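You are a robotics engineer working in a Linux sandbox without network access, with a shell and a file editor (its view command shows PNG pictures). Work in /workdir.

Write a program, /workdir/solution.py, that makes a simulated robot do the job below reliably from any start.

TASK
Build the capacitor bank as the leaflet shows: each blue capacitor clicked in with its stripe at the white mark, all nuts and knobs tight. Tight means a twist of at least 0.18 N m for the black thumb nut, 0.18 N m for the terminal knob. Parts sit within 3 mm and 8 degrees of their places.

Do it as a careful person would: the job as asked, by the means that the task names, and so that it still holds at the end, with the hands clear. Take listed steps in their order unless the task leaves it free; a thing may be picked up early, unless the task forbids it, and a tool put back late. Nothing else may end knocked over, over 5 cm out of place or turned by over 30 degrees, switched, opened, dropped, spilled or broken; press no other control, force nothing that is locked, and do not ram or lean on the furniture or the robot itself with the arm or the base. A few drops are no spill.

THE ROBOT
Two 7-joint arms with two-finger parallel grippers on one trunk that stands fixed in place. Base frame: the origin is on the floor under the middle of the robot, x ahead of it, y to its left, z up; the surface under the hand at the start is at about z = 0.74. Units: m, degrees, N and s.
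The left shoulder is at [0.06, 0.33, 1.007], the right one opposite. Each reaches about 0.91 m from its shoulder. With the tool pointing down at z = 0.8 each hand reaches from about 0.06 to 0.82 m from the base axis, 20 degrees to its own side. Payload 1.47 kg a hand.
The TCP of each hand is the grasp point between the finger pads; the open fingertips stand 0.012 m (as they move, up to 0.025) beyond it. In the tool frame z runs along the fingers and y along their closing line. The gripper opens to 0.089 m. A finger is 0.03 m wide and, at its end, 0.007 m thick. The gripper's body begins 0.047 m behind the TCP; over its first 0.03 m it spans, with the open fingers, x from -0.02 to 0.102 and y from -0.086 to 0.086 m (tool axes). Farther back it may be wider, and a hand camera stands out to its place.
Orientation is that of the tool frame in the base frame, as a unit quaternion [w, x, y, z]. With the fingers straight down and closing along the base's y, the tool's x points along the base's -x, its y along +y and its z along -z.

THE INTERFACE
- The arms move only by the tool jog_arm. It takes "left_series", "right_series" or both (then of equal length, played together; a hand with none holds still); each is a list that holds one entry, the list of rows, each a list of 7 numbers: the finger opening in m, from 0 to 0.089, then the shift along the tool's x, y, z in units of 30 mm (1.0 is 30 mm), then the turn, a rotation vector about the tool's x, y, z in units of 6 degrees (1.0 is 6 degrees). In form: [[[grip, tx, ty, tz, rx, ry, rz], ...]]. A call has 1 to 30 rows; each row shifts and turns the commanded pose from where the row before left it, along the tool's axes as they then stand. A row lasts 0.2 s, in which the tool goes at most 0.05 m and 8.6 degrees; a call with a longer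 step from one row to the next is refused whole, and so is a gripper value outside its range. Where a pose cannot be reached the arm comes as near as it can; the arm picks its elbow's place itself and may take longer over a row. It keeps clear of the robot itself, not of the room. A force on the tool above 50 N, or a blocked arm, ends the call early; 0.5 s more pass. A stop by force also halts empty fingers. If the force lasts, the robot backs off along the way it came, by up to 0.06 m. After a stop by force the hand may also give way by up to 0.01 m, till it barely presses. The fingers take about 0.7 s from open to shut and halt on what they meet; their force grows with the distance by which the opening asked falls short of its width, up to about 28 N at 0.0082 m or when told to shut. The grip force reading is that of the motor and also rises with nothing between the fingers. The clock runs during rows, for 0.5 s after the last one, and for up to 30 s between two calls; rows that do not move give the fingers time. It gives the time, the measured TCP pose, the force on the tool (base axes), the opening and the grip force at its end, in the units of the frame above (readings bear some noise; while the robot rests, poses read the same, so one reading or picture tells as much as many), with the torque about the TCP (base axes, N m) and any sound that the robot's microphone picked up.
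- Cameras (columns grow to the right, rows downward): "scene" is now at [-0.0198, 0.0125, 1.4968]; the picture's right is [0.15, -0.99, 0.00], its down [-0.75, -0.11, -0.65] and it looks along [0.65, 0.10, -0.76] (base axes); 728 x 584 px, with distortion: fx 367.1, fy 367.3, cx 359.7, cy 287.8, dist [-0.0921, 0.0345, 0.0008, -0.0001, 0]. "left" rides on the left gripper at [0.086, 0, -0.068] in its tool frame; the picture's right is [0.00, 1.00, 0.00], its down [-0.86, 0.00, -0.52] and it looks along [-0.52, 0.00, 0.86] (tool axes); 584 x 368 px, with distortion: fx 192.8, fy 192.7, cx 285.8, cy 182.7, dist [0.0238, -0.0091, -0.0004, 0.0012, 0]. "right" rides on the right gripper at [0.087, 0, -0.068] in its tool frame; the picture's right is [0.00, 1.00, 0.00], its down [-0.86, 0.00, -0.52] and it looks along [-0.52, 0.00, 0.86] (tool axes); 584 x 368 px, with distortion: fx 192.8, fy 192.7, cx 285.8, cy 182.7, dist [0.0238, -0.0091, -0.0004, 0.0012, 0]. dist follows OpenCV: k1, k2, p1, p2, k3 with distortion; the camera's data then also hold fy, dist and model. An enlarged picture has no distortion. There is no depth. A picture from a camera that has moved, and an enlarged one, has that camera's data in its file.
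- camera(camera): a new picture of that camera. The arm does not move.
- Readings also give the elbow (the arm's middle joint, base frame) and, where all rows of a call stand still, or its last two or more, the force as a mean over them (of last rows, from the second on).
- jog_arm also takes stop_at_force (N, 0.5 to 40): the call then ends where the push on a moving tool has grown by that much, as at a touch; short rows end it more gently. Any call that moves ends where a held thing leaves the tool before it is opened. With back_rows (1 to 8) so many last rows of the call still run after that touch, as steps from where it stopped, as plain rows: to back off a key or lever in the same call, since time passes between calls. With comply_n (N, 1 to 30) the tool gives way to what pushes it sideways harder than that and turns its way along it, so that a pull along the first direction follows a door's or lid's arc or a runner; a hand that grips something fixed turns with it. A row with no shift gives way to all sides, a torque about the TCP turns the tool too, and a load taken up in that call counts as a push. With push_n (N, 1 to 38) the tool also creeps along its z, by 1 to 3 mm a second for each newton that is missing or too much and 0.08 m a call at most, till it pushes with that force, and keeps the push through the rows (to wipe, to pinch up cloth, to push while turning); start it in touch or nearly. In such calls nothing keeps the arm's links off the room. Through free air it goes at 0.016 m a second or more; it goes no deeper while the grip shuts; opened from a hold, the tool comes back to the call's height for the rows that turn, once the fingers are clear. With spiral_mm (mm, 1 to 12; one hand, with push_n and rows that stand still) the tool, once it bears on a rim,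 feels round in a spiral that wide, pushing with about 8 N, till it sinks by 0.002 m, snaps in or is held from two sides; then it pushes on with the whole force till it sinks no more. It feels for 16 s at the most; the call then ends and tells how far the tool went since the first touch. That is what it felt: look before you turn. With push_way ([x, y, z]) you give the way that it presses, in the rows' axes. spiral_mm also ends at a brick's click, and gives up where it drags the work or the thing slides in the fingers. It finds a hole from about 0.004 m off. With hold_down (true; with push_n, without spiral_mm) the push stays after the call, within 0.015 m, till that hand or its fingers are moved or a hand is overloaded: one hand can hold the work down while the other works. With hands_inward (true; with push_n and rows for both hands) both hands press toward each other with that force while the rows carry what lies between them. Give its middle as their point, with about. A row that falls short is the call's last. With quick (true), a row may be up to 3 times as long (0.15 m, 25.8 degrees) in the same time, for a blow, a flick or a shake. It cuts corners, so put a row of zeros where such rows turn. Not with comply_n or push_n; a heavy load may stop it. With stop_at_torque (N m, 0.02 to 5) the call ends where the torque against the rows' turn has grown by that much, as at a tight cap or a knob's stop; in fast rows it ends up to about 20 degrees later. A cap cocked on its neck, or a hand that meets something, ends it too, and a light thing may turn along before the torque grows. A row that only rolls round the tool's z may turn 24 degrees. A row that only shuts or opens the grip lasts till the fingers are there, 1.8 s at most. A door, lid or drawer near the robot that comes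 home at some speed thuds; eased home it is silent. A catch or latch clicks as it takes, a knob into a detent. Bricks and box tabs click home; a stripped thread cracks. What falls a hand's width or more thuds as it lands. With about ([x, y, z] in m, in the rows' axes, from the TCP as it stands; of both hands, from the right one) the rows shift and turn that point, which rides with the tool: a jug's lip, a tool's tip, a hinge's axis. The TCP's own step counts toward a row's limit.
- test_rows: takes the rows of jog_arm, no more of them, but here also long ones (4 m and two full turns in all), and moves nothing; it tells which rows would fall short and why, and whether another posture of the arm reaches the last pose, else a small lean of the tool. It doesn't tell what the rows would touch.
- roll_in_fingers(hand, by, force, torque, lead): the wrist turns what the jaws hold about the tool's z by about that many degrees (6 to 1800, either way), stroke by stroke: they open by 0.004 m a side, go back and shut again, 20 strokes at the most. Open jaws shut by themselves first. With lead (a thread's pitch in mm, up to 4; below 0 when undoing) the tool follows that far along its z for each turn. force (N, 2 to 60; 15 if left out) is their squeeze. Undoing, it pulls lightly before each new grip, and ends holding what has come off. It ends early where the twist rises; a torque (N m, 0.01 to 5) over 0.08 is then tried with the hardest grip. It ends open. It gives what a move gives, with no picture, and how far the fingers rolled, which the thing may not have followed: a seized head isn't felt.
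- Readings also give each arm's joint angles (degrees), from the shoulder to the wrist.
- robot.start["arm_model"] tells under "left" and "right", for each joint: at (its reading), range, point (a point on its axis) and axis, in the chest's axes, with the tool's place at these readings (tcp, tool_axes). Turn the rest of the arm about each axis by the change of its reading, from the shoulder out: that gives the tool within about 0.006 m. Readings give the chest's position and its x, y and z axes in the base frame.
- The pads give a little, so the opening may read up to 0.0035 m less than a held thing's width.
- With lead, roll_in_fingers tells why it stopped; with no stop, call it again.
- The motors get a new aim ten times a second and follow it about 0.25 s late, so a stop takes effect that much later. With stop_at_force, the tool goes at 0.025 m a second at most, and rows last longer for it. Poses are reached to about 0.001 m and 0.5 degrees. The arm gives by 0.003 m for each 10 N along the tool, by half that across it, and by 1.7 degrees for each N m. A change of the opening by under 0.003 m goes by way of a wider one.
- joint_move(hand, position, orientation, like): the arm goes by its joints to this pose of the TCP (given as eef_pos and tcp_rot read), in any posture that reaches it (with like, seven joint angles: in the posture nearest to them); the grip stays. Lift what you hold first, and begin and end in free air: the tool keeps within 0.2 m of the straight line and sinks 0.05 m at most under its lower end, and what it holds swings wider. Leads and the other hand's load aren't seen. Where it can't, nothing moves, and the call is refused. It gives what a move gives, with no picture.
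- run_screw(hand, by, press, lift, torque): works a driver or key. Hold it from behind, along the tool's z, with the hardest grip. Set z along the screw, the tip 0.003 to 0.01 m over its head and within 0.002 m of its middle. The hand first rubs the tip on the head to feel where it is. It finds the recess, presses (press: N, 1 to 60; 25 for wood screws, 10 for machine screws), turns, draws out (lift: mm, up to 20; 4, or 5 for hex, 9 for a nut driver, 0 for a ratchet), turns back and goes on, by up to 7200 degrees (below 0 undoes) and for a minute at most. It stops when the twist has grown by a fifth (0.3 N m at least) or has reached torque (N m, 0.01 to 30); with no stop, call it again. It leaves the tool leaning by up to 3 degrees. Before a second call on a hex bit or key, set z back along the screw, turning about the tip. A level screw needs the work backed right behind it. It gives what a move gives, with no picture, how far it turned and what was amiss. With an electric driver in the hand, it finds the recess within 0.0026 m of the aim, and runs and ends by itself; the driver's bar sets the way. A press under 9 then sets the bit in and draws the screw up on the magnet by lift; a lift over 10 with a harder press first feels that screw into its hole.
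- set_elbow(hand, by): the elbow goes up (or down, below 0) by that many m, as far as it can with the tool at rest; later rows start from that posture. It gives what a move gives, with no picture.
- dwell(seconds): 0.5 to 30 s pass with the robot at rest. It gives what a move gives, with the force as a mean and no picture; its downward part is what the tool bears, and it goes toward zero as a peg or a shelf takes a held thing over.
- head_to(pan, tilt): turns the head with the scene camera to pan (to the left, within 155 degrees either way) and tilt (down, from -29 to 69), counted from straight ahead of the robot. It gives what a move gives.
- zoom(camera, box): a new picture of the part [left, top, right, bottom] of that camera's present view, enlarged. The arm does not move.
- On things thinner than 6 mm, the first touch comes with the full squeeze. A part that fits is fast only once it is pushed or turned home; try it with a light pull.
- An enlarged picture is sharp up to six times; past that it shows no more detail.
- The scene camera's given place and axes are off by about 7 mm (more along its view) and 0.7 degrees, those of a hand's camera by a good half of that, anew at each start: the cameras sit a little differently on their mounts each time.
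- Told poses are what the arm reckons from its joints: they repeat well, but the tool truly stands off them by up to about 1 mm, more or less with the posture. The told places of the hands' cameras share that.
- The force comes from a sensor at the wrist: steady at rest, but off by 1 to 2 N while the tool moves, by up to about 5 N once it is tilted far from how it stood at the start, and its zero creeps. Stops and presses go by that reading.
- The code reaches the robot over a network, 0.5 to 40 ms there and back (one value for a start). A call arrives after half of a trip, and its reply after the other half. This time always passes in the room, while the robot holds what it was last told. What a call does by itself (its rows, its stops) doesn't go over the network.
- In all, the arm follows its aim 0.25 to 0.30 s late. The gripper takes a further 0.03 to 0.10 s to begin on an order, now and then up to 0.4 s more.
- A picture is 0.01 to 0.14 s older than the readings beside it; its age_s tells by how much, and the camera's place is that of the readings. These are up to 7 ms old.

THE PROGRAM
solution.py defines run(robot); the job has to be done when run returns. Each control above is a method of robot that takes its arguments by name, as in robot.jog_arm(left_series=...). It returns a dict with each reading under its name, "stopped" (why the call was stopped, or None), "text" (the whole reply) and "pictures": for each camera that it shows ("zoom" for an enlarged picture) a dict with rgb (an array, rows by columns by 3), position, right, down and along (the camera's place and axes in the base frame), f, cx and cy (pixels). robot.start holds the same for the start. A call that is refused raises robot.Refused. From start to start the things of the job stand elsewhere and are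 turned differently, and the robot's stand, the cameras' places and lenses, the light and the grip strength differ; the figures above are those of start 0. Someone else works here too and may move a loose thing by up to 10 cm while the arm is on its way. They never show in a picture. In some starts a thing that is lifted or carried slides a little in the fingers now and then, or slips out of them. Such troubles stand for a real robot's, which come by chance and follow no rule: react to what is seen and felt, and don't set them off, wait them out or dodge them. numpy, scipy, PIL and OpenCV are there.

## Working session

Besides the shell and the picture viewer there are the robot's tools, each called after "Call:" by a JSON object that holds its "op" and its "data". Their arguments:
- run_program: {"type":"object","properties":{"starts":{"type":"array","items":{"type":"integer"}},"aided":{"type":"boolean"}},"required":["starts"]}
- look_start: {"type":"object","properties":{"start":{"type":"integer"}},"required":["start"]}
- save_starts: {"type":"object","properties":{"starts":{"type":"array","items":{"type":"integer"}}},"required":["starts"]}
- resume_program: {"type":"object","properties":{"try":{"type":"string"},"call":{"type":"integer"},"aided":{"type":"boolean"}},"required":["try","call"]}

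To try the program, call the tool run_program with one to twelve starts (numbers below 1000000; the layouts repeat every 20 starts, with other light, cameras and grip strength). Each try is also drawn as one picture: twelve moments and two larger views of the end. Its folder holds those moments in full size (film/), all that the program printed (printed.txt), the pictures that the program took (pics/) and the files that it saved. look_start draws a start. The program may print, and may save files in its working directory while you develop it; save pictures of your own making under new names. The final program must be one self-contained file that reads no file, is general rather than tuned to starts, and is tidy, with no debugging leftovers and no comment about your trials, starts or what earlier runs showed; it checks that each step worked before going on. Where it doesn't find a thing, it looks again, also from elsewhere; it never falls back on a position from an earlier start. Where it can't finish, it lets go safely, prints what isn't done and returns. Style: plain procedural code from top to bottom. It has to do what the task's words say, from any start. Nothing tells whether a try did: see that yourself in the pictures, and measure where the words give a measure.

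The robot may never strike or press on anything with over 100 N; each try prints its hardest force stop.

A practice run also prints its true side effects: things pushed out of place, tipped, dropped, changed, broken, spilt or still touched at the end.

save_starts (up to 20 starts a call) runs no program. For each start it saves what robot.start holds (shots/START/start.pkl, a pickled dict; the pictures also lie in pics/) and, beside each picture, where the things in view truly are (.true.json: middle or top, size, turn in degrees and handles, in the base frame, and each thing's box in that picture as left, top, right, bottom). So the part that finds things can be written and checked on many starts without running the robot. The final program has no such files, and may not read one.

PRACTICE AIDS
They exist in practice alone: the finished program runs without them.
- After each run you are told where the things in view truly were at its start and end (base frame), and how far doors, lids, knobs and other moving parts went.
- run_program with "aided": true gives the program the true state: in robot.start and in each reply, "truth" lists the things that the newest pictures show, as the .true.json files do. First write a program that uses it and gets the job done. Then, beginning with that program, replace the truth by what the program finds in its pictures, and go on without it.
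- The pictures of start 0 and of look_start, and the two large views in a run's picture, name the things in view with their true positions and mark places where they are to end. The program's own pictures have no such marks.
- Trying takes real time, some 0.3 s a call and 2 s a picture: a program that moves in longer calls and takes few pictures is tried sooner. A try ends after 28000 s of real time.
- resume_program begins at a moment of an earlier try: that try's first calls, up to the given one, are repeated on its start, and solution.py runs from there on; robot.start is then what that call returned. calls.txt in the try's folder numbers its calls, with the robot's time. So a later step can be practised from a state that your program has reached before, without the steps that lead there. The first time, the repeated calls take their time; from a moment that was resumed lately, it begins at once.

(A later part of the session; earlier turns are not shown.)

Call:
{"op": "run_program", "data": {"starts": [142,147,150,153,156,159]}}

```text
start 142: the program ran to its end; ended at 1489 s after 613 calls; force stops 0; side effects: none; picture: runs/053_start142/film.png
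truly, at the start (base frame, m): link board middle [0.647, -0.085, 0.781], turned -92.0 degrees; hold-down strap middle [0.46, -0.258, 0.745], turned 104.0 degrees; sleeved bus bar middle [0.504, 0.217, 0.757], turned 140.0 degrees; sleeved bus bar middle [0.521, 0.112, 0.757], turned 83.0 degrees; snubber capacitor middle [0.57, -0.354, 0.757], turned 89.0 degrees; link capacitor middle [0.702, 0.083, 0.765], turned -88.0 degrees; link capacitor middle [0.711, 0.19, 0.765], turned -71.0 degrees; link capacitor middle [0.726, 0.274, 0.765], turned 93.0 degrees; link capacitor middle [0.488, -0.015, 0.765], turned 96.0 degrees; link capacitor middle [0.651, 0.221, 0.765], turned -78.0 degrees; link capacitor middle [0.565, 0.35, 0.765], turned -152.0 degrees; black thumb nut middle [0.671, -0.254, 0.748], turned -60.0 degrees; terminal knob middle [0.744, -0.451, 0.751], turned -144.0 degrees; black thumb nut middle [0.739, -0.257, 0.748], turned -79.0 degrees; terminal knob middle [0.652, -0.34, 0.751], turned -39.0 degrees
truly, at the end (base frame, m): link board middle [0.629, -0.095, 0.781], turned -93.0 degrees; hold-down strap middle [0.655, -0.095, 0.809], turned 87.0 degrees; sleeved bus bar middle [0.564, -0.019, 0.791], turned 89.0 degrees; sleeved bus bar middle [0.558, -0.164, 0.791], turned -93.0 degrees; snubber capacitor middle [0.56, -0.092, 0.772], turned -93.0 degrees; link capacitor middle [0.683, -0.149, 0.779], turned -96.0 degrees; link capacitor middle [0.686, -0.097, 0.779], turned -90.0 degrees; link capacitor middle [0.688, -0.045, 0.779], turned -94.0 degrees; link capacitor middle [0.622, -0.146, 0.779], turned -93.0 degrees; link capacitor middle [0.624, -0.094, 0.779], turned -93.0 degrees; link capacitor middle [0.626, -0.042, 0.779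], turned -92.0 degrees; black thumb nut middle [0.651, -0.188, 0.822], turned -72.0 degrees; terminal knob middle [0.563, -0.048, 0.791], turned -123.0 degrees; black thumb nut middle [0.659, -0.004, 0.822], turned -63.0 degrees; terminal knob middle [0.559, -0.134, 0.791], turned -58.0 degrees
Setback: the capacitor slipped out
Setback: the nut slipped out
Setback: the nut slipped out
Setback: the blue bar slipped out
Setback: the snubber slipped out
The capacitor bank is built.
sim 1489.3 pics 144

start 147: the program ran to its end; ended at 1146 s after 410 calls; force stops 0; side effects: none; picture: runs/053_start147/film.png
truly, at the start (base frame, m): link board middle [0.589, 0.055, 0.781], turned -92.0 degrees; hold-down strap middle [0.412, 0.121, 0.745], turned -75.0 degrees; sleeved bus bar middle [0.437, 0.35, 0.757], turned 119.0 degrees; sleeved bus bar middle [0.421, -0.355, 0.757], turned 65.0 degrees; snubber capacitor middle [0.492, -0.153, 0.757], turned 70.0 degrees; link capacitor middle [0.635, 0.237, 0.765], turned -20.0 degrees; link capacitor middle [0.757, 0.358, 0.765], turned 56.0 degrees; link capacitor middle [0.665, 0.363, 0.765], turned 116.0 degrees; link capacitor middle [0.474, 0.267, 0.765], turned -113.0 degrees; link capacitor middle [0.587, 0.321, 0.765], turned -88.0 degrees; link capacitor middle [0.639, 0.453, 0.765], turned -77.0 degrees; black thumb nut middle [0.582, -0.096, 0.748], turned -8.0 degrees; terminal knob middle [0.77, -0.299, 0.751], turned -43.0 degrees; black thumb nut middle [0.582, -0.142, 0.748], turned -2.0 degrees; terminal knob middle [0.589, -0.222, 0.751], turned 17.0 degrees
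truly, at the end (base frame, m): link board middle [0.59, 0.055, 0.781], turned -91.0 degrees; hold-down strap middle [0.616, 0.054, 0.809], turned -91.0 degrees; sleeved bus bar middle [0.523, 0.129, 0.791], turned 89.0 degrees; sleeved bus bar middle [0.521, -0.017, 0.791], turned -91.0 degrees; snubber capacitor middle [0.522, 0.057, 0.772], turned -91.0 degrees; link capacitor middle [0.584, 0.003, 0.779], turned -92.0 degrees; link capacitor middle [0.586, 0.107, 0.779], turned -92.0 degrees; link capacitor middle [0.647, 0.053, 0.779], turned -91.0 degrees; link capacitor middle [0.646, 0.001, 0.779], turned -91.0 degrees; link capacitor middle [0.585, 0.055, 0.779], turned -92.0 degrees; link capacitor middle [0.648, 0.105, 0.779], turned -91.0 degrees; black thumb nut middle [0.618, 0.146, 0.822], turned -10.0 degrees; terminal knob middle [0.523, 0.099, 0.791], turned -18.0 degrees; black thumb nut middle [0.614, -0.038, 0.822], turned -21.0 degrees; terminal knob middle [0.521, 0.013, 0.791], turned 6.0 degrees
The capacitor bank is built.
sim 1146.0 pics 106

start 150: the program ran to its end; ended at 1263 s after 474 calls; force stops 0; side effects: none; picture: runs/053_start150/film.png
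truly, at the start (base frame, m): link board middle [0.521, 0.07, 0.781], turned -87.0 degrees; hold-down strap middle [0.337, 0.063, 0.745], turned -91.0 degrees; sleeved bus bar middle [0.684, 0.464, 0.757], turned -19.0 degrees; sleeved bus bar middle [0.612, -0.229, 0.757], turned 78.0 degrees; snubber capacitor middle [0.393, -0.274, 0.757], turned 151.0 degrees; link capacitor middle [0.617, 0.242, 0.765], turned -81.0 degrees; link capacitor middle [0.728, 0.277, 0.765], turned 158.0 degrees; link capacitor middle [0.633, 0.381, 0.765], turned 82.0 degrees; link capacitor middle [0.371, 0.26, 0.765], turned -166.0 degrees; link capacitor middle [0.556, 0.288, 0.765], turned -26.0 degrees; link capacitor middle [0.414, 0.429, 0.765], turned -106.0 degrees; black thumb nut middle [0.419, -0.107, 0.748], turned -123.0 degrees; terminal knob middle [0.553, -0.273, 0.751], turned 35.0 degrees; black thumb nut middle [0.559, -0.147, 0.748], turned 61.0 degrees; terminal knob middle [0.445, -0.413, 0.751], turned -2.0 degrees; leaflet middle [0.814, -0.016, 0.873], turned -107.0 degrees
truly, at the end (base frame, m): link board middle [0.523, 0.071, 0.781], turned -87.0 degrees; hold-down strap middle [0.549, 0.072, 0.809], turned -88.0 degrees; sleeved bus bar middle [0.452, 0.141, 0.791], turned 93.0 degrees; sleeved bus bar middle [0.458, -0.004, 0.791], turned -87.0 degrees; snubber capacitor middle [0.454, 0.068, 0.772], turned -87.0 degrees; link capacitor middle [0.52, 0.019, 0.779], turned -88.0 degrees; link capacitor middle [0.58, 0.074, 0.779], turned -87.0 degrees; link capacitor middle [0.577, 0.126, 0.779], turned -88.0 degrees; link capacitor middle [0.518, 0.071, 0.779], turned -88.0 degrees; link capacitor middle [0.582, 0.022, 0.779], turned -87.0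 degrees; link capacitor middle [0.515, 0.123, 0.779], turned -84.0 degrees; black thumb nut middle [0.544, 0.164, 0.822], turned -121.0 degrees; terminal knob middle [0.453, 0.111, 0.791], turned 56.0 degrees; black thumb nut middle [0.553, -0.019, 0.822], turned 29.0 degrees; terminal knob middle [0.457, 0.025, 0.791], turned 21.0 degrees
Setback: the capacitor slipped out
Setback: the capacitor slipped out
Setback: the blue knob slipped out
The capacitor bank is built.
sim 1262.8 pics 123

start 153: the program ran to its end; ended at 1441 s after 572 calls; force stops 0; side effects: none; picture: runs/053_start153/film.png
truly, at the start (base frame, m): link board middle [0.628, 0.108, 0.781], turned -88.0 degrees; hold-down strap middle [0.441, 0.108, 0.745], turned -84.0 degrees; sleeved bus bar middle [0.462, 0.289, 0.757], turned -93.0 degrees; sleeved bus bar middle [0.552, -0.14, 0.757], turned 65.0 degrees; snubber capacitor middle [0.637, -0.058, 0.757], turned 166.0 degrees; link capacitor middle [0.675, 0.304, 0.765], turned -82.0 degrees; link capacitor middle [0.797, 0.322, 0.765], turned -164.0 degrees; link capacitor middle [0.606, 0.487, 0.765], turned 113.0 degrees; link capacitor middle [0.606, 0.264, 0.765], turned -168.0 degrees; link capacitor middle [0.522, 0.276, 0.765], turned -77.0 degrees; link capacitor middle [0.587, 0.346, 0.765], turned 17.0 degrees; black thumb nut middle [0.774, -0.126, 0.748], turned -117.0 degrees; terminal knob middle [0.673, -0.273, 0.751], turned 7.0 degrees; black thumb nut middle [0.625, -0.14, 0.748], turned 35.0 degrees; terminal knob middle [0.631, -0.192, 0.751], turned 119.0 degrees
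truly, at the end (base frame, m): link board middle [0.62, 0.102, 0.781], turned -89.0 degrees; hold-down strap middle [0.647, 0.103, 0.809], turned -89.0 degrees; sleeved bus bar middle [0.551, 0.172, 0.791], turned 92.0 degrees; sleeved bus bar middle [0.554, 0.028, 0.791], turned -89.0 degrees; snubber capacitor middle [0.553, 0.099, 0.772], turned -89.0 degrees; link capacitor middle [0.615, 0.101, 0.779], turned -89.0 degrees; link capacitor middle [0.676, 0.155, 0.779], turned -88.0 degrees; link capacitor middle [0.614, 0.153, 0.779], turned -89.0 degrees; link capacitor middle [0.678, 0.051, 0.779], turned -88.0 degrees; link capacitor middle [0.616, 0.049, 0.779], turned -89.0 degrees; link capacitor middle [0.677, 0.103, 0.779], turned -89.0 degrees; black thumb nut middle [0.644, 0.194, 0.822], turned -98.0 degrees; terminal knob middle [0.551, 0.143, 0.791], turned 9.0 degrees; black thumb nut middle [0.648, 0.01, 0.822], turned 87.0 degrees; terminal knob middle [0.553, 0.057, 0.791], turned 122.0 degrees
Setback: the strap slipped out
Setback: the nut slipped out
Setback: the blue bar slipped out
Setback: the blue bar slipped out
Setback: the blue bar slipped out
Setback: the snubber slipped out
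The capacitor bank is built.
sim 1441.0 pics 145

start 156: the program ran to its end; ended at 1735 s after 767 calls; force stops 0; side effects: none; picture: runs/053_start156/film.png
truly, at the start (base frame, m): link board middle [0.718, -0.073, 0.781], turned 109.0 degrees; hold-down strap middle [0.535, 0.115, 0.745], turned 96.0 degrees; sleeved bus bar middle [0.546, 0.295, 0.757], turned -168.0 degrees; sleeved bus bar middle [0.543, -0.369, 0.757], turned -54.0 degrees; snubber capacitor middle [0.739, -0.274, 0.757], turned -142.0 degrees; link capacitor middle [0.652, 0.192, 0.765], turned -78.0 degrees; link capacitor middle [0.765, 0.252, 0.765], turned -61.0 degrees; link capacitor middle [0.902, 0.317, 0.765], turned -178.0 degrees; link capacitor middle [0.713, 0.123, 0.765], turned -153.0 degrees; link capacitor middle [0.765, 0.323, 0.765], turned -43.0 degrees; link capacitor middle [0.671, 0.38, 0.765], turned 43.0 degrees; black thumb nut middle [0.836, -0.261, 0.748], turned -63.0 degrees; terminal knob middle [0.655, -0.496, 0.751], turned -157.0 degrees; black thumb nut middle [0.87, -0.327, 0.748], turned -176.0 degrees; terminal knob middle [0.665, -0.361, 0.751], turned 129.0 degrees
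truly, at the end (base frame, m): link board middle [0.636, -0.117, 0.781], turned 111.0 degrees; hold-down strap middle [0.612, -0.126, 0.809], turned 111.0 degrees; sleeved bus bar middle [0.726, -0.161, 0.791], turned -69.0 degrees; sleeved bus bar middle [0.674, -0.025, 0.791], turned 111.0 degrees; snubber capacitor middle [0.7, -0.093, 0.772], turned 112.0 degrees; link capacitor middle [0.659, -0.164, 0.779], turned 110.0 degrees; link capacitor middle [0.564, -0.089, 0.779], turned 110.0 degrees; link capacitor middle [0.622, -0.067, 0.779], turned 112.0 degrees; link capacitor middle [0.602, -0.186, 0.779], turned 111.0 degrees; link capacitor middle [0.641, -0.115, 0.779], turned 111.0 degrees; link capacitor middle [0.583, -0.138, 0.779], turned 111.0 degrees; black thumb nut middle [0.645, -0.212, 0.822], turned -85.0 degrees; terminal knob middle [0.715, -0.133, 0.791], turned -167.0 degrees; black thumb nut middle [0.579, -0.041, 0.822], turned -176.0 degrees; terminal knob middle [0.684, -0.053, 0.791], turned 114.0 degrees
Setback: the capacitor slipped out
Setback: the capacitor slipped out
Setback: the red bar slipped out
Setback: the red bar slipped out
Setback: the red bar slipped out
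Setback: the red bar slipped out
Setback: the red bar slipped out
Setback: the blue bar slipped out
Setback: the blue bar slipped out
Setback: the snubber slipped out
Setback: the blue knob slipped out
The capacitor bank is built.
sim 1734.8 pics 175

start 159: the program ran to its end; ended at 1625 s after 703 calls; force stops 0; side effects: none; picture: runs/053_start159/film.png
truly, at the start (base frame, m): link board middle [0.709, -0.109, 0.781], turned -94.0 degrees; hold-down strap middle [0.485, -0.307, 0.745], turned -94.0 degrees; sleeved bus bar middle [0.508, -0.052, 0.757], turned -48.0 degrees; sleeved bus bar middle [0.564, -0.308, 0.757], turned 92.0 degrees; snubber capacitor middle [0.678, -0.369, 0.757], turned -87.0 degrees; link capacitor middle [0.695, 0.077, 0.765], turned -174.0 degrees; link capacitor middle [0.775, 0.207, 0.765], turned 74.0 degrees; link capacitor middle [0.811, 0.315, 0.765], turned 43.0 degrees; link capacitor middle [0.75, 0.074, 0.765], turned 14.0 degrees; link capacitor middle [0.518, 0.081, 0.765], turned 147.0 degrees; link capacitor middle [0.548, 0.197, 0.765], turned 116.0 degrees; black thumb nut middle [0.748, -0.298, 0.748], turned 72.0 degrees; terminal knob middle [0.702, -0.516, 0.751], turned 155.0 degrees; black thumb nut middle [0.747, -0.355, 0.748], turned 90.0 degrees; terminal knob middle [0.56, -0.425, 0.751], turned 176.0 degrees
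truly, at the end (base frame, m): link board middle [0.652, -0.149, 0.781], turned -94.0 degrees; hold-down strap middle [0.678, -0.151, 0.809], turned -94.0 degrees; sleeved bus bar middle [0.589, -0.072, 0.791], turned 86.0 degrees; sleeved bus bar middle [0.58, -0.217, 0.791], turned -93.0 degrees; snubber capacitor middle [0.584, -0.144, 0.772], turned -94.0 degrees; link capacitor middle [0.709, -0.153, 0.779], turned -94.0 degrees; link capacitor middle [0.65, -0.097, 0.779], turned -93.0 degrees; link capacitor middle [0.712, -0.101, 0.779], turned -97.0 degrees; link capacitor middle [0.705, -0.205, 0.779], turned -93.0 degrees; link capacitor middle [0.643, -0.201, 0.779], turned -94.0 degrees; link capacitor middle [0.647, -0.149, 0.779], turned -94.0 degrees; black thumb nut middle [0.684, -0.059, 0.822], turned 64.0 degrees; terminal knob middle [0.587, -0.102, 0.791], turned -138.0 degrees; black thumb nut middle [0.672, -0.243, 0.822], turned 75.0 degrees; terminal knob middle [0.581, -0.188, 0.791], turned -179.0 degrees
Setback: the fingers did not get the capacitor
Setback: the capacitor slipped out
Setback: the capacitor slipped out
Setback: the blue bar slipped out
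Setback: the blue bar slipped out
Setback: the snubber slipped out
Setback: the red knob slipped out
The capacitor bank is built.
sim 1625.0 pics 158
```

```bash
cd /workdir/dev; cat mk.sh; ./mk.sh; python3 lint.py; wc -l /workdir/solution.py; grep -n -i -E "open\(|pickle|imwrite|inject|harness|truth|\.save" /workdir/solution.py | head -20; diff -r src bak/v6 && echo same
```

```text
#!/bin/bash
cd /workdir/dev; cat src/*.py > main.py; cat main.py "$@" > ../solution.py; python3 -m py_compile ../solution.py && python3 -m pyflakes main.py 2>/dev/null; true
unused ['run']
long 0 lines 2151
2151 /workdir/solution.py
same
```

Call:
{"op": "run_program", "data": {"starts": [200,201,202,203,204,205,206,207,208,209], "aided": false}}

```text
start 200: the program ran to its end; ended at 1272 s after 460 calls; force stops 0; side effects: none; picture: runs/054_start200/film.png
truly, at the start (base frame, m): link board middle [0.617, 0.078, 0.781], turned -99.0 degrees; hold-down strap middle [0.45, 0.026, 0.745], turned -84.0 degrees; sleeved bus bar middle [0.478, 0.437, 0.757], turned -96.0 degrees; sleeved bus bar middle [0.475, -0.252, 0.757], turned 122.0 degrees; snubber capacitor middle [0.606, -0.188, 0.757], turned 96.0 degrees; link capacitor middle [0.671, 0.321, 0.765], turned -4.0 degrees; link capacitor middle [0.812, 0.374, 0.765], turned 93.0 degrees; link capacitor middle [0.76, 0.284, 0.765], turned 41.0 degrees; link capacitor middle [0.625, 0.254, 0.765], turned 129.0 degrees; link capacitor middle [0.528, 0.252, 0.765], turned 26.0 degrees; link capacitor middle [0.539, 0.344, 0.765], turned 57.0 degrees; black thumb nut middle [0.72, -0.095, 0.748], turned 118.0 degrees; terminal knob middle [0.813, -0.309, 0.751], turned -155.0 degrees; black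 thumb nut middle [0.767, -0.259, 0.748], turned 112.0 degrees; terminal knob middle [0.627, -0.293, 0.751], turned 136.0 degrees
truly, at the end (base frame, m): link board middle [0.617, 0.079, 0.781], turned -100.0 degrees; hold-down strap middle [0.643, 0.075, 0.809], turned -100.0 degrees; sleeved bus bar middle [0.562, 0.162, 0.791], turned 81.0 degrees; sleeved bus bar middle [0.538, 0.019, 0.791], turned -99.0 degrees; snubber capacitor middle [0.55, 0.09, 0.772], turned -99.0 degrees; link capacitor middle [0.612, 0.08, 0.779], turned -100.0 degrees; link capacitor middle [0.682, 0.121, 0.779], turned -100.0 degrees; link capacitor middle [0.621, 0.131, 0.779], turned -100.0 degrees; link capacitor middle [0.665, 0.018, 0.779], turned -100.0 degrees; link capacitor middle [0.603, 0.029, 0.779], turned -100.0 degrees; link capacitor middle [0.673, 0.07, 0.779], turned -100.0 degrees; black thumb nut middle [0.658, 0.165, 0.822], turned 93.0 degrees; terminal knob middle [0.557, 0.133, 0.791], turned -129.0 degrees; black thumb nut middle [0.627, -0.016, 0.822], turned 95.0 degrees; terminal knob middle [0.543, 0.048, 0.791], turned 122.0 degrees
The capacitor bank is built.

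start 201: the program ran to its end; ended at 1306 s after 507 calls; force stops 0; side effects: none; picture: runs/054_start201/film.png
truly, at the start (base frame, m): link board middle [0.533, -0.055, 0.781], turned -96.0 degrees; hold-down strap middle [0.351, -0.132, 0.745], turned -94.0 degrees; sleeved bus bar middle [0.39, 0.205, 0.757], turned -166.0 degrees; sleeved bus bar middle [0.347, -0.358, 0.757], turned 115.0 degrees; snubber capacitor middle [0.505, -0.305, 0.757], turned -73.0 degrees; link capacitor middle [0.557, 0.109, 0.765], turned -71.0 degrees; link capacitor middle [0.582, 0.245, 0.765], turned 176.0 degrees; link capacitor middle [0.732, 0.344, 0.765], turned 60.0 degrees; link capacitor middle [0.364, 0.14, 0.765], turned -5.0 degrees; link capacitor middle [0.488, 0.186, 0.765], turned 137.0 degrees; link capacitor middle [0.415, 0.347, 0.765], turned 154.0 degrees; black thumb nut middle [0.613, -0.26, 0.748], turned -163.0 degrees; terminal knob middle [0.772, -0.317, 0.751], turned -161.0 degrees; black thumb nut middle [0.669, -0.372, 0.748], turned 48.0 degrees; terminal knob middle [0.439, -0.345, 0.751], turned -69.0 degrees
truly, at the end (base frame, m): link board middle [0.536, -0.056, 0.781], turned -96.0 degrees; hold-down strap middle [0.562, -0.058, 0.809], turned -96.0 degrees; sleeved bus bar middle [0.476, 0.024, 0.791], turned 84.0 degrees; sleeved bus bar middle [0.46, -0.12, 0.791], turned -96.0 degrees; snubber capacitor middle [0.468, -0.048, 0.772], turned -96.0 degrees; link capacitor middle [0.587, -0.114, 0.779], turned -97.0 degrees; link capacitor middle [0.531, -0.055, 0.779], turned -96.0 degrees; link capacitor middle [0.598, -0.01, 0.779], turned -97.0 degrees; link capacitor middle [0.592, -0.062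, 0.779], turned -96.0 degrees; link capacitor middle [0.525, -0.107, 0.779], turned -97.0 degrees; link capacitor middle [0.536, -0.003, 0.779], turned -97.0 degrees; black thumb nut middle [0.572, 0.033, 0.822], turned -170.0 degrees; terminal knob middle [0.473, -0.006, 0.791], turned -151.0 degrees; black thumb nut middle [0.552, -0.15, 0.822], turned 26.0 degrees; terminal knob middle [0.463, -0.091, 0.791], turned 86.0 degrees
Setback: the capacitor slipped out
Setback: the blue bar sits badly in the fingers
Setback: the blue bar slipped out
Setback: the blue knob has turned in the fingers
The capacitor bank is built.

start 202: the program ran to its end; ended at 1493 s after 603 calls; force stops 0; side effects: none; picture: runs/054_start202/film.png
truly, at the start (base frame, m): link board middle [0.647, -0.085, 0.781], turned -92.0 degrees; hold-down strap middle [0.46, -0.258, 0.745], turned 104.0 degrees; sleeved bus bar middle [0.504, 0.217, 0.757], turned 140.0 degrees; sleeved bus bar middle [0.521, 0.112, 0.757], turned 83.0 degrees; snubber capacitor middle [0.57, -0.354, 0.757], turned 89.0 degrees; link capacitor middle [0.702, 0.083, 0.765], turned -88.0 degrees; link capacitor middle [0.711, 0.19, 0.765], turned -71.0 degrees; link capacitor middle [0.726, 0.274, 0.765], turned 93.0 degrees; link capacitor middle [0.488, -0.015, 0.765], turned 96.0 degrees; link capacitor middle [0.651, 0.221, 0.765], turned -78.0 degrees; link capacitor middle [0.565, 0.35, 0.765], turned -152.0 degrees; black thumb nut middle [0.671, -0.254, 0.748], turned -60.0 degrees; terminal knob middle [0.744, -0.451, 0.751], turned -144.0 degrees; black thumb nut middle [0.739, -0.257, 0.748], turned -79.0 degrees; terminal knob middle [0.652, -0.34, 0.751], turned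 -39.0 degrees
truly, at the end (base frame, m): link board middle [0.63, -0.094, 0.781], turned -93.0 degrees; hold-down strap middle [0.656, -0.095, 0.809], turned 87.0 degrees; sleeved bus bar middle [0.566, -0.018, 0.791], turned 87.0 degrees; sleeved bus bar middle [0.558, -0.162, 0.791], turned -93.0 degrees; snubber capacitor middle [0.562, -0.09, 0.772], turned -93.0 degrees; link capacitor middle [0.684, -0.149, 0.779], turned -92.0 degrees; link capacitor middle [0.622, -0.146, 0.779], turned -96.0 degrees; link capacitor middle [0.625, -0.094, 0.779], turned -91.0 degrees; link capacitor middle [0.627, -0.042, 0.779], turned -97.0 degrees; link capacitor middle [0.686, -0.097, 0.779], turned -90.0 degrees; link capacitor middle [0.689, -0.045, 0.779], turned -94.0 degrees; black thumb nut middle [0.661, -0.004, 0.822], turned -26.0 degrees; terminal knob middle [0.564, -0.047, 0.791], turned -122.0 degrees; black thumb nut middle [0.65, -0.187, 0.822], turned -88.0 degrees; terminal knob middle [0.559, -0.133, 0.791], turned -58.0 degrees
Setback: the capacitor sits badly in the fingers
The capacitor bank is built.

start 203: the program ran to its end; ended at 1256 s after 464 calls; force stops 0; side effects: none; picture: runs/054_start203/film.png
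truly, at the start (base frame, m): link board middle [0.661, -0.002, 0.781], turned -88.0 degrees; hold-down strap middle [0.521, 0.017, 0.745], turned -88.0 degrees; sleeved bus bar middle [0.453, -0.032, 0.757], turned -80.0 degrees; sleeved bus bar middle [0.504, -0.225, 0.757], turned 146.0 degrees; snubber capacitor middle [0.698, -0.258, 0.757], turned 25.0 degrees; link capacitor middle [0.675, 0.181, 0.765], turned 171.0 degrees; link capacitor middle [0.751, 0.299, 0.765], turned -88.0 degrees; link capacitor middle [0.791, 0.389, 0.765], turned -88.0 degrees; link capacitor middle [0.535, 0.165, 0.765], turned 168.0 degrees; link capacitor middle [0.661, 0.312, 0.765], turned -172.0 degrees; link capacitor middle [0.688, 0.478, 0.765], turned -87.0 degrees; black thumb nut middle [0.624, -0.193, 0.748], turned -87.0 degrees; terminal knob middle [0.7, -0.387, 0.751], turned 77.0 degrees; black thumb nut middle [0.708, -0.168, 0.748], turned 32.0 degrees; terminal knob middle [0.69, -0.455, 0.751], turned -40.0 degrees
truly, at the end (base frame, m): link board middle [0.614, 0.01, 0.781], turned -89.0 degrees; hold-down strap middle [0.64, 0.011, 0.809], turned -88.0 degrees; sleeved bus bar middle [0.545, 0.081, 0.791], turned 91.0 degrees; sleeved bus bar middle [0.548, -0.064, 0.791], turned -88.0 degrees; snubber capacitor middle [0.547, 0.008, 0.772], turned -89.0 degrees; link capacitor middle [0.672, -0.041, 0.779], turned -90.0 degrees; link capacitor middle [0.671, 0.011, 0.779], turned -88.0 degrees; link capacitor middle [0.67, 0.063, 0.779], turned -88.0 degrees; link capacitor middle [0.61, -0.042, 0.779], turned -89.0 degrees; link capacitor middle [0.609, 0.01, 0.779], turned -89.0 degrees; link capacitor middle [0.608, 0.062, 0.779], turned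 -89.0 degrees; black thumb nut middle [0.642, -0.082, 0.822], turned -88.0 degrees; terminal knob middle [0.545, 0.051, 0.791], turned 91.0 degrees; black thumb nut middle [0.638, 0.102, 0.822], turned 20.0 degrees; terminal knob middle [0.547, -0.035, 0.791], turned -31.0 degrees
The capacitor bank is built.

start 204: the program ran to its end; ended at 1261 s after 485 calls; force stops 0; side effects: none; picture: runs/054_start204/film.png
truly, at the start (base frame, m): link board middle [0.631, 0.005, 0.781], turned -85.0 degrees; hold-down strap middle [0.463, 0.132, 0.745], turned 92.0 degrees; sleeved bus bar middle [0.635, 0.484, 0.757], turned -84.0 degrees; sleeved bus bar middle [0.714, -0.246, 0.757], turned -91.0 degrees; snubber capacitor middle [0.573, -0.246, 0.757], turned -73.0 degrees; link capacitor middle [0.696, 0.211, 0.765], turned 92.0 degrees; link capacitor middle [0.769, 0.251, 0.765], turned -159.0 degrees; link capacitor middle [0.844, 0.264, 0.765], turned -99.0 degrees; link capacitor middle [0.549, 0.196, 0.765], turned -99.0 degrees; link capacitor middle [0.709, 0.269, 0.765], turned -176.0 degrees; link capacitor middle [0.564, 0.319, 0.765], turned -67.0 degrees; black thumb nut middle [0.674, -0.165, 0.748], turned 77.0 degrees; terminal knob middle [0.608, -0.374, 0.751], turned 63.0 degrees; black thumb nut middle [0.714, -0.338, 0.748], turned 177.0 degrees
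truly, at the end (base frame, m): link board middle [0.601, 0.042, 0.781], turned -85.0 degrees; hold-down strap middle [0.627, 0.044, 0.809], turned -85.0 degrees; sleeved bus bar middle [0.528, 0.109, 0.791], turned 94.0 degrees; sleeved bus bar middle [0.54, -0.036, 0.791], turned -84.0 degrees; snubber capacitor middle [0.533, 0.037, 0.772], turned -85.0 degrees; link capacitor middle [0.662, -0.005, 0.779], turned -86.0 degrees; link capacitor middle [0.658, 0.047, 0.779], turned -86.0 degrees; link capacitor middle [0.653, 0.099, 0.779], turned -85.0 degrees; link capacitor middle [0.6, -0.01, 0.779], turned -85.0 degrees; link capacitor middle [0.596, 0.042, 0.779], turned -85.0 degrees; link capacitor middle [0.592, 0.094, 0.779], turned -85.0 degrees; black thumb nut middle [0.619, 0.136, 0.822], turned 56.0 degrees; terminal knob middle [0.53, 0.079, 0.791], turned 83.0 degrees; black thumb nut middle [0.635, -0.047, 0.822], turned -179.0 degrees; terminal knob middle [0.537, -0.006, 0.791], turned -57.0 degrees
The capacitor bank is built.

start 205: the program ran to its end; ended at 1326 s after 514 calls; force stops 0; side effects: none; picture: runs/054_start205/film.png
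truly, at the start (base frame, m): link board middle [0.676, 0.046, 0.781], turned -90.0 degrees; hold-down strap middle [0.553, 0.319, 0.745], turned 91.0 degrees; sleeved bus bar middle [0.522, 0.107, 0.757], turned 95.0 degrees; sleeved bus bar middle [0.6, -0.119, 0.757], turned 12.0 degrees; snubber capacitor middle [0.635, -0.279, 0.757], turned -112.0 degrees; link capacitor middle [0.706, 0.238, 0.765], turned -127.0 degrees; link capacitor middle [0.755, 0.326, 0.765], turned 93.0 degrees; link capacitor middle [0.876, 0.393, 0.765], turned -89.0 degrees; link capacitor middle [0.626, 0.206, 0.765], turned 115.0 degrees; link capacitor middle [0.63, 0.303, 0.765], turned -15.0 degrees; link capacitor middle [0.795, 0.422, 0.765], turned 174.0 degrees; black thumb nut middle [0.75, -0.154, 0.748], turned 72.0 degrees; terminal knob middle [0.819, -0.213, 0.751], turned -100.0 degrees; black thumb nut middle [0.772, -0.237, 0.748], turned 107.0 degrees; terminal knob middle [0.527, -0.254, 0.751], turned 44.0 degrees
truly, at the end (base frame, m): link board middle [0.6, 0.043, 0.781], turned -88.0 degrees; hold-down strap middle [0.626, 0.044, 0.809], turned 92.0 degrees; sleeved bus bar middle [0.53, 0.113, 0.791], turned 92.0 degrees; sleeved bus bar middle [0.534, -0.032, 0.791], turned -88.0 degrees; snubber capacitor middle [0.531, 0.041, 0.772], turned -88.0 degrees; link capacitor middle [0.659, -0.007, 0.779], turned -88.0 degrees; link capacitor middle [0.657, 0.045, 0.779], turned -88.0 degrees; link capacitor middle [0.656, 0.097, 0.779], turned -88.0 degrees; link capacitor middle [0.597, -0.009, 0.779], turned -88.0 degrees; link capacitor middle [0.595, 0.043, 0.779], turned -88.0 degrees; link capacitor middle [0.594, 0.095, 0.779], turned -88.0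 degrees; black thumb nut middle [0.624, 0.136, 0.822], turned 98.0 degrees; terminal knob middle [0.531, 0.084, 0.791], turned -119.0 degrees; black thumb nut middle [0.629, -0.048, 0.822], turned 99.0 degrees; terminal knob middle [0.533, -0.002, 0.791], turned 29.0 degrees
The capacitor bank is built.

start 206: the program ran to its end; ended at 1667 s after 729 calls; force stops 0; side effects: none; picture: runs/054_start206/film.png
truly, at the start (base frame, m): link board middle [0.637, 0.0, 0.781], turned -173.0 degrees; hold-down strap middle [0.455, 0.029, 0.745], turned -87.0 degrees; sleeved bus bar middle [0.478, 0.195, 0.757], turned -138.0 degrees; sleeved bus bar middle [0.463, -0.253, 0.757], turned 177.0 degrees; snubber capacitor middle [0.628, -0.231, 0.757], turned 101.0 degrees; link capacitor middle [0.67, 0.274, 0.765], turned 19.0 degrees; link capacitor middle [0.738, 0.367, 0.765], turned 42.0 degrees; link capacitor middle [0.675, 0.462, 0.765], turned -43.0 degrees; link capacitor middle [0.701, 0.198, 0.765], turned 24.0 degrees; link capacitor middle [0.521, 0.32, 0.765], turned 113.0 degrees; link capacitor middle [0.616, 0.366, 0.765], turned 113.0 degrees; black thumb nut middle [0.69, -0.198, 0.748], turned 95.0 degrees; terminal knob middle [0.808, -0.338, 0.751], turned -178.0 degrees; black thumb nut middle [0.87, -0.185, 0.748], turned 65.0 degrees; terminal knob middle [0.558, -0.292, 0.751], turned -171.0 degrees; bay fan middle [0.51, -1.03, 0.78], turned -87.0 degrees
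truly, at the end (base frame, m): link board middle [0.569, 0.002, 0.781], turned -173.0 degrees; hold-down strap middle [0.572, -0.023, 0.809], turned -173.0 degrees; sleeved bus bar middle [0.632, 0.079, 0.791], turned 8.0 degrees; sleeved bus bar middle [0.489, 0.06, 0.791], turned -172.0 degrees; snubber capacitor middle [0.561, 0.07, 0.772], turned -173.0 degrees; link capacitor middle [0.576, -0.054, 0.779], turned -173.0 degrees; link capacitor middle [0.568, 0.007, 0.779], turned -172.0 degrees; link capacitor middle [0.62, 0.014, 0.779], turned -172.0 degrees; link capacitor middle [0.525, -0.061, 0.779], turned -172.0 degrees; link capacitor middle [0.628, -0.048, 0.779], turned -172.0 degrees; link capacitor middle [0.517, 0.001, 0.779], turned -173.0 degrees; black thumb nut middle [0.664, -0.012, 0.822], turned 114.0 degrees; terminal knob middle [0.603, 0.075, 0.791], turned -178.0 degrees; black thumb nut middle [0.481, -0.035, 0.822], turned 110.0 degrees; terminal knob middle [0.518, 0.064, 0.791], turned -155.0 degrees
Setback: the strap slipped out
Setback: the capacitor sits badly in the fingers
Setback: the nut slipped out
The capacitor bank is built.

start 207: the program ran to its end; ended at 1274 s after 453 calls; force stops 0; side effects: none; picture: runs/054_start207/film.png
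truly, at the start (base frame, m): link board middle [0.589, 0.055, 0.781], turned -92.0 degrees; hold-down strap middle [0.412, 0.121, 0.745], turned -75.0 degrees; sleeved bus bar middle [0.437, 0.35, 0.757], turned 119.0 degrees; sleeved bus bar middle [0.421, -0.355, 0.757], turned 65.0 degrees; snubber capacitor middle [0.492, -0.153, 0.757], turned 70.0 degrees; link capacitor middle [0.635, 0.237, 0.765], turned -20.0 degrees; link capacitor middle [0.757, 0.358, 0.765], turned 56.0 degrees; link capacitor middle [0.665, 0.363, 0.765], turned 116.0 degrees; link capacitor middle [0.474, 0.267, 0.765], turned -113.0 degrees; link capacitor middle [0.587, 0.321, 0.765], turned -88.0 degrees; link capacitor middle [0.639, 0.453, 0.765], turned -77.0 degrees; black thumb nut middle [0.582, -0.096, 0.748], turned -8.0 degrees; terminal knob middle [0.77, -0.299, 0.751], turned -43.0 degrees; black thumb nut middle [0.582, -0.142, 0.748], turned -2.0 degrees; terminal knob middle [0.589, -0.222, 0.751], turned 17.0 degrees
truly, at the end (base frame, m): link board middle [0.59, 0.055, 0.781], turned -92.0 degrees; hold-down strap middle [0.615, 0.054, 0.809], turned -92.0 degrees; sleeved bus bar middle [0.525, 0.13, 0.791], turned 88.0 degrees; sleeved bus bar middle [0.519, -0.015, 0.791], turned -92.0 degrees; snubber capacitor middle [0.521, 0.057, 0.772], turned -92.0 degrees; link capacitor middle [0.583, 0.003, 0.779], turned -92.0 degrees; link capacitor middle [0.647, 0.053, 0.779], turned -92.0 degrees; link capacitor middle [0.649, 0.105, 0.779], turned -92.0 degrees; link capacitor middle [0.645, 0.001, 0.779], turned -92.0 degrees; link capacitor middle [0.585, 0.055, 0.779], turned -92.0 degrees; link capacitor middle [0.587, 0.107, 0.779], turned -92.0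 degrees; black thumb nut middle [0.619, 0.146, 0.822], turned 1.0 degrees; terminal knob middle [0.523, 0.101, 0.791], turned -13.0 degrees; black thumb nut middle [0.612, -0.038, 0.822], turned -17.0 degrees; terminal knob middle [0.52, 0.015, 0.791], turned 23.0 degrees
Setback: the fingers did not get the capacitor
The capacitor bank is built.

start 208: the program ran to its end; ended at 1314 s after 497 calls; force stops 0; side effects: none; picture: runs/054_start208/film.png
truly, at the start (base frame, m): link board middle [0.652, -0.026, 0.781], turned -100.0 degrees; hold-down strap middle [0.44, -0.295, 0.745], turned -91.0 degrees; sleeved bus bar middle [0.532, 0.187, 0.757], turned -86.0 degrees; sleeved bus bar middle [0.471, 0.004, 0.757], turned -178.0 degrees; snubber capacitor middle [0.565, -0.232, 0.757], turned -54.0 degrees; link capacitor middle [0.696, 0.177, 0.765], turned 14.0 degrees; link capacitor middle [0.802, 0.316, 0.765], turned 43.0 degrees; link capacitor middle [0.663, 0.479, 0.765], turned 163.0 degrees; link capacitor middle [0.476, 0.124, 0.765], turned 175.0 degrees; link capacitor middle [0.698, 0.259, 0.765], turned 9.0 degrees; link capacitor middle [0.532, 0.361, 0.765], turned 34.0 degrees; black thumb nut middle [0.679, -0.192, 0.748], turned -169.0 degrees; terminal knob middle [0.603, -0.328, 0.751], turned -21.0 degrees; black thumb nut middle [0.753, -0.224, 0.748], turned -89.0 degrees; terminal knob middle [0.522, -0.374, 0.751], turned -115.0 degrees
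truly, at the end (base frame, m): link board middle [0.614, -0.016, 0.781], turned -101.0 degrees; hold-down strap middle [0.639, -0.021, 0.809], turned -101.0 degrees; sleeved bus bar middle [0.561, 0.068, 0.791], turned 80.0 degrees; sleeved bus bar middle [0.534, -0.075, 0.791], turned -100.0 degrees; snubber capacitor middle [0.547, -0.003, 0.772], turned -100.0 degrees; link capacitor middle [0.599, -0.066, 0.779], turned -98.0 degrees; link capacitor middle [0.68, 0.024, 0.779], turned -101.0 degrees; link capacitor middle [0.619, 0.036, 0.779], turned -101.0 degrees; link capacitor middle [0.66, -0.078, 0.779], turned -101.0 degrees; link capacitor middle [0.67, -0.027, 0.779], turned -99.0 degrees; link capacitor middle [0.609, -0.015, 0.779], turned -99.0 degrees; black thumb nut middle [0.657, 0.069, 0.822], turned -160.0 degrees; terminal knob middle [0.555, 0.039, 0.791], turned -13.0 degrees; black thumb nut middle [0.622, -0.111, 0.822], turned -115.0 degrees; terminal knob middle [0.539, -0.046, 0.791], turned -102.0 degrees
The capacitor bank is built.

start 209: the program ran to its end; ended at 1224 s after 436 calls; force stops 0; side effects: none; picture: runs/054_start209/film.png
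truly, at the start (base frame, m): link board middle [0.597, -0.133, 0.781], turned -96.0 degrees; hold-down strap middle [0.397, 0.016, 0.745], turned 100.0 degrees; sleeved bus bar middle [0.535, 0.279, 0.757], turned -128.0 degrees; sleeved bus bar middle [0.411, -0.287, 0.757], turned -80.0 degrees; snubber capacitor middle [0.493, -0.35, 0.757], turned -112.0 degrees; link capacitor middle [0.635, 0.072, 0.765], turned 173.0 degrees; link capacitor middle [0.704, 0.15, 0.765], turned -113.0 degrees; link capacitor middle [0.737, 0.252, 0.765], turned 34.0 degrees; link capacitor middle [0.563, 0.082, 0.765], turned 20.0 degrees; link capacitor middle [0.5, 0.093, 0.765], turned -1.0 degrees; link capacitor middle [0.378, 0.187, 0.765], turned 92.0 degrees; black thumb nut middle [0.613, -0.347, 0.748], turned 148.0 degrees; terminal knob middle [0.822, -0.457, 0.751], turned 37.0 degrees; black thumb nut middle [0.552, -0.48, 0.748], turned 74.0 degrees; terminal knob middle [0.563, -0.427, 0.751], turned 174.0 degrees
truly, at the end (base frame, m): link board middle [0.599, -0.133, 0.781], turned -96.0 degrees; hold-down strap middle [0.625, -0.135, 0.809], turned 84.0 degrees; sleeved bus bar middle [0.539, -0.053, 0.791], turned 83.0 degrees; sleeved bus bar middle [0.524, -0.198, 0.791], turned -96.0 degrees; snubber capacitor middle [0.531, -0.125, 0.772], turned -97.0 degrees; link capacitor middle [0.655, -0.139, 0.779], turned -95.0 degrees; link capacitor middle [0.599, -0.08, 0.779], turned -96.0 degrees; link capacitor middle [0.661, -0.087, 0.779], turned -96.0 degrees; link capacitor middle [0.65, -0.19, 0.779], turned -96.0 degrees; link capacitor middle [0.588, -0.184, 0.779], turned -95.0 degrees; link capacitor middle [0.594, -0.132, 0.779], turned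 -96.0 degrees; black thumb nut middle [0.634, -0.044, 0.822], turned 133.0 degrees; terminal knob middle [0.536, -0.083, 0.791], turned 41.0 degrees; black thumb nut middle [0.615, -0.227, 0.822], turned 64.0 degrees; terminal knob middle [0.527, -0.168, 0.791], turned 179.0 degrees
The capacitor bank is built.
```

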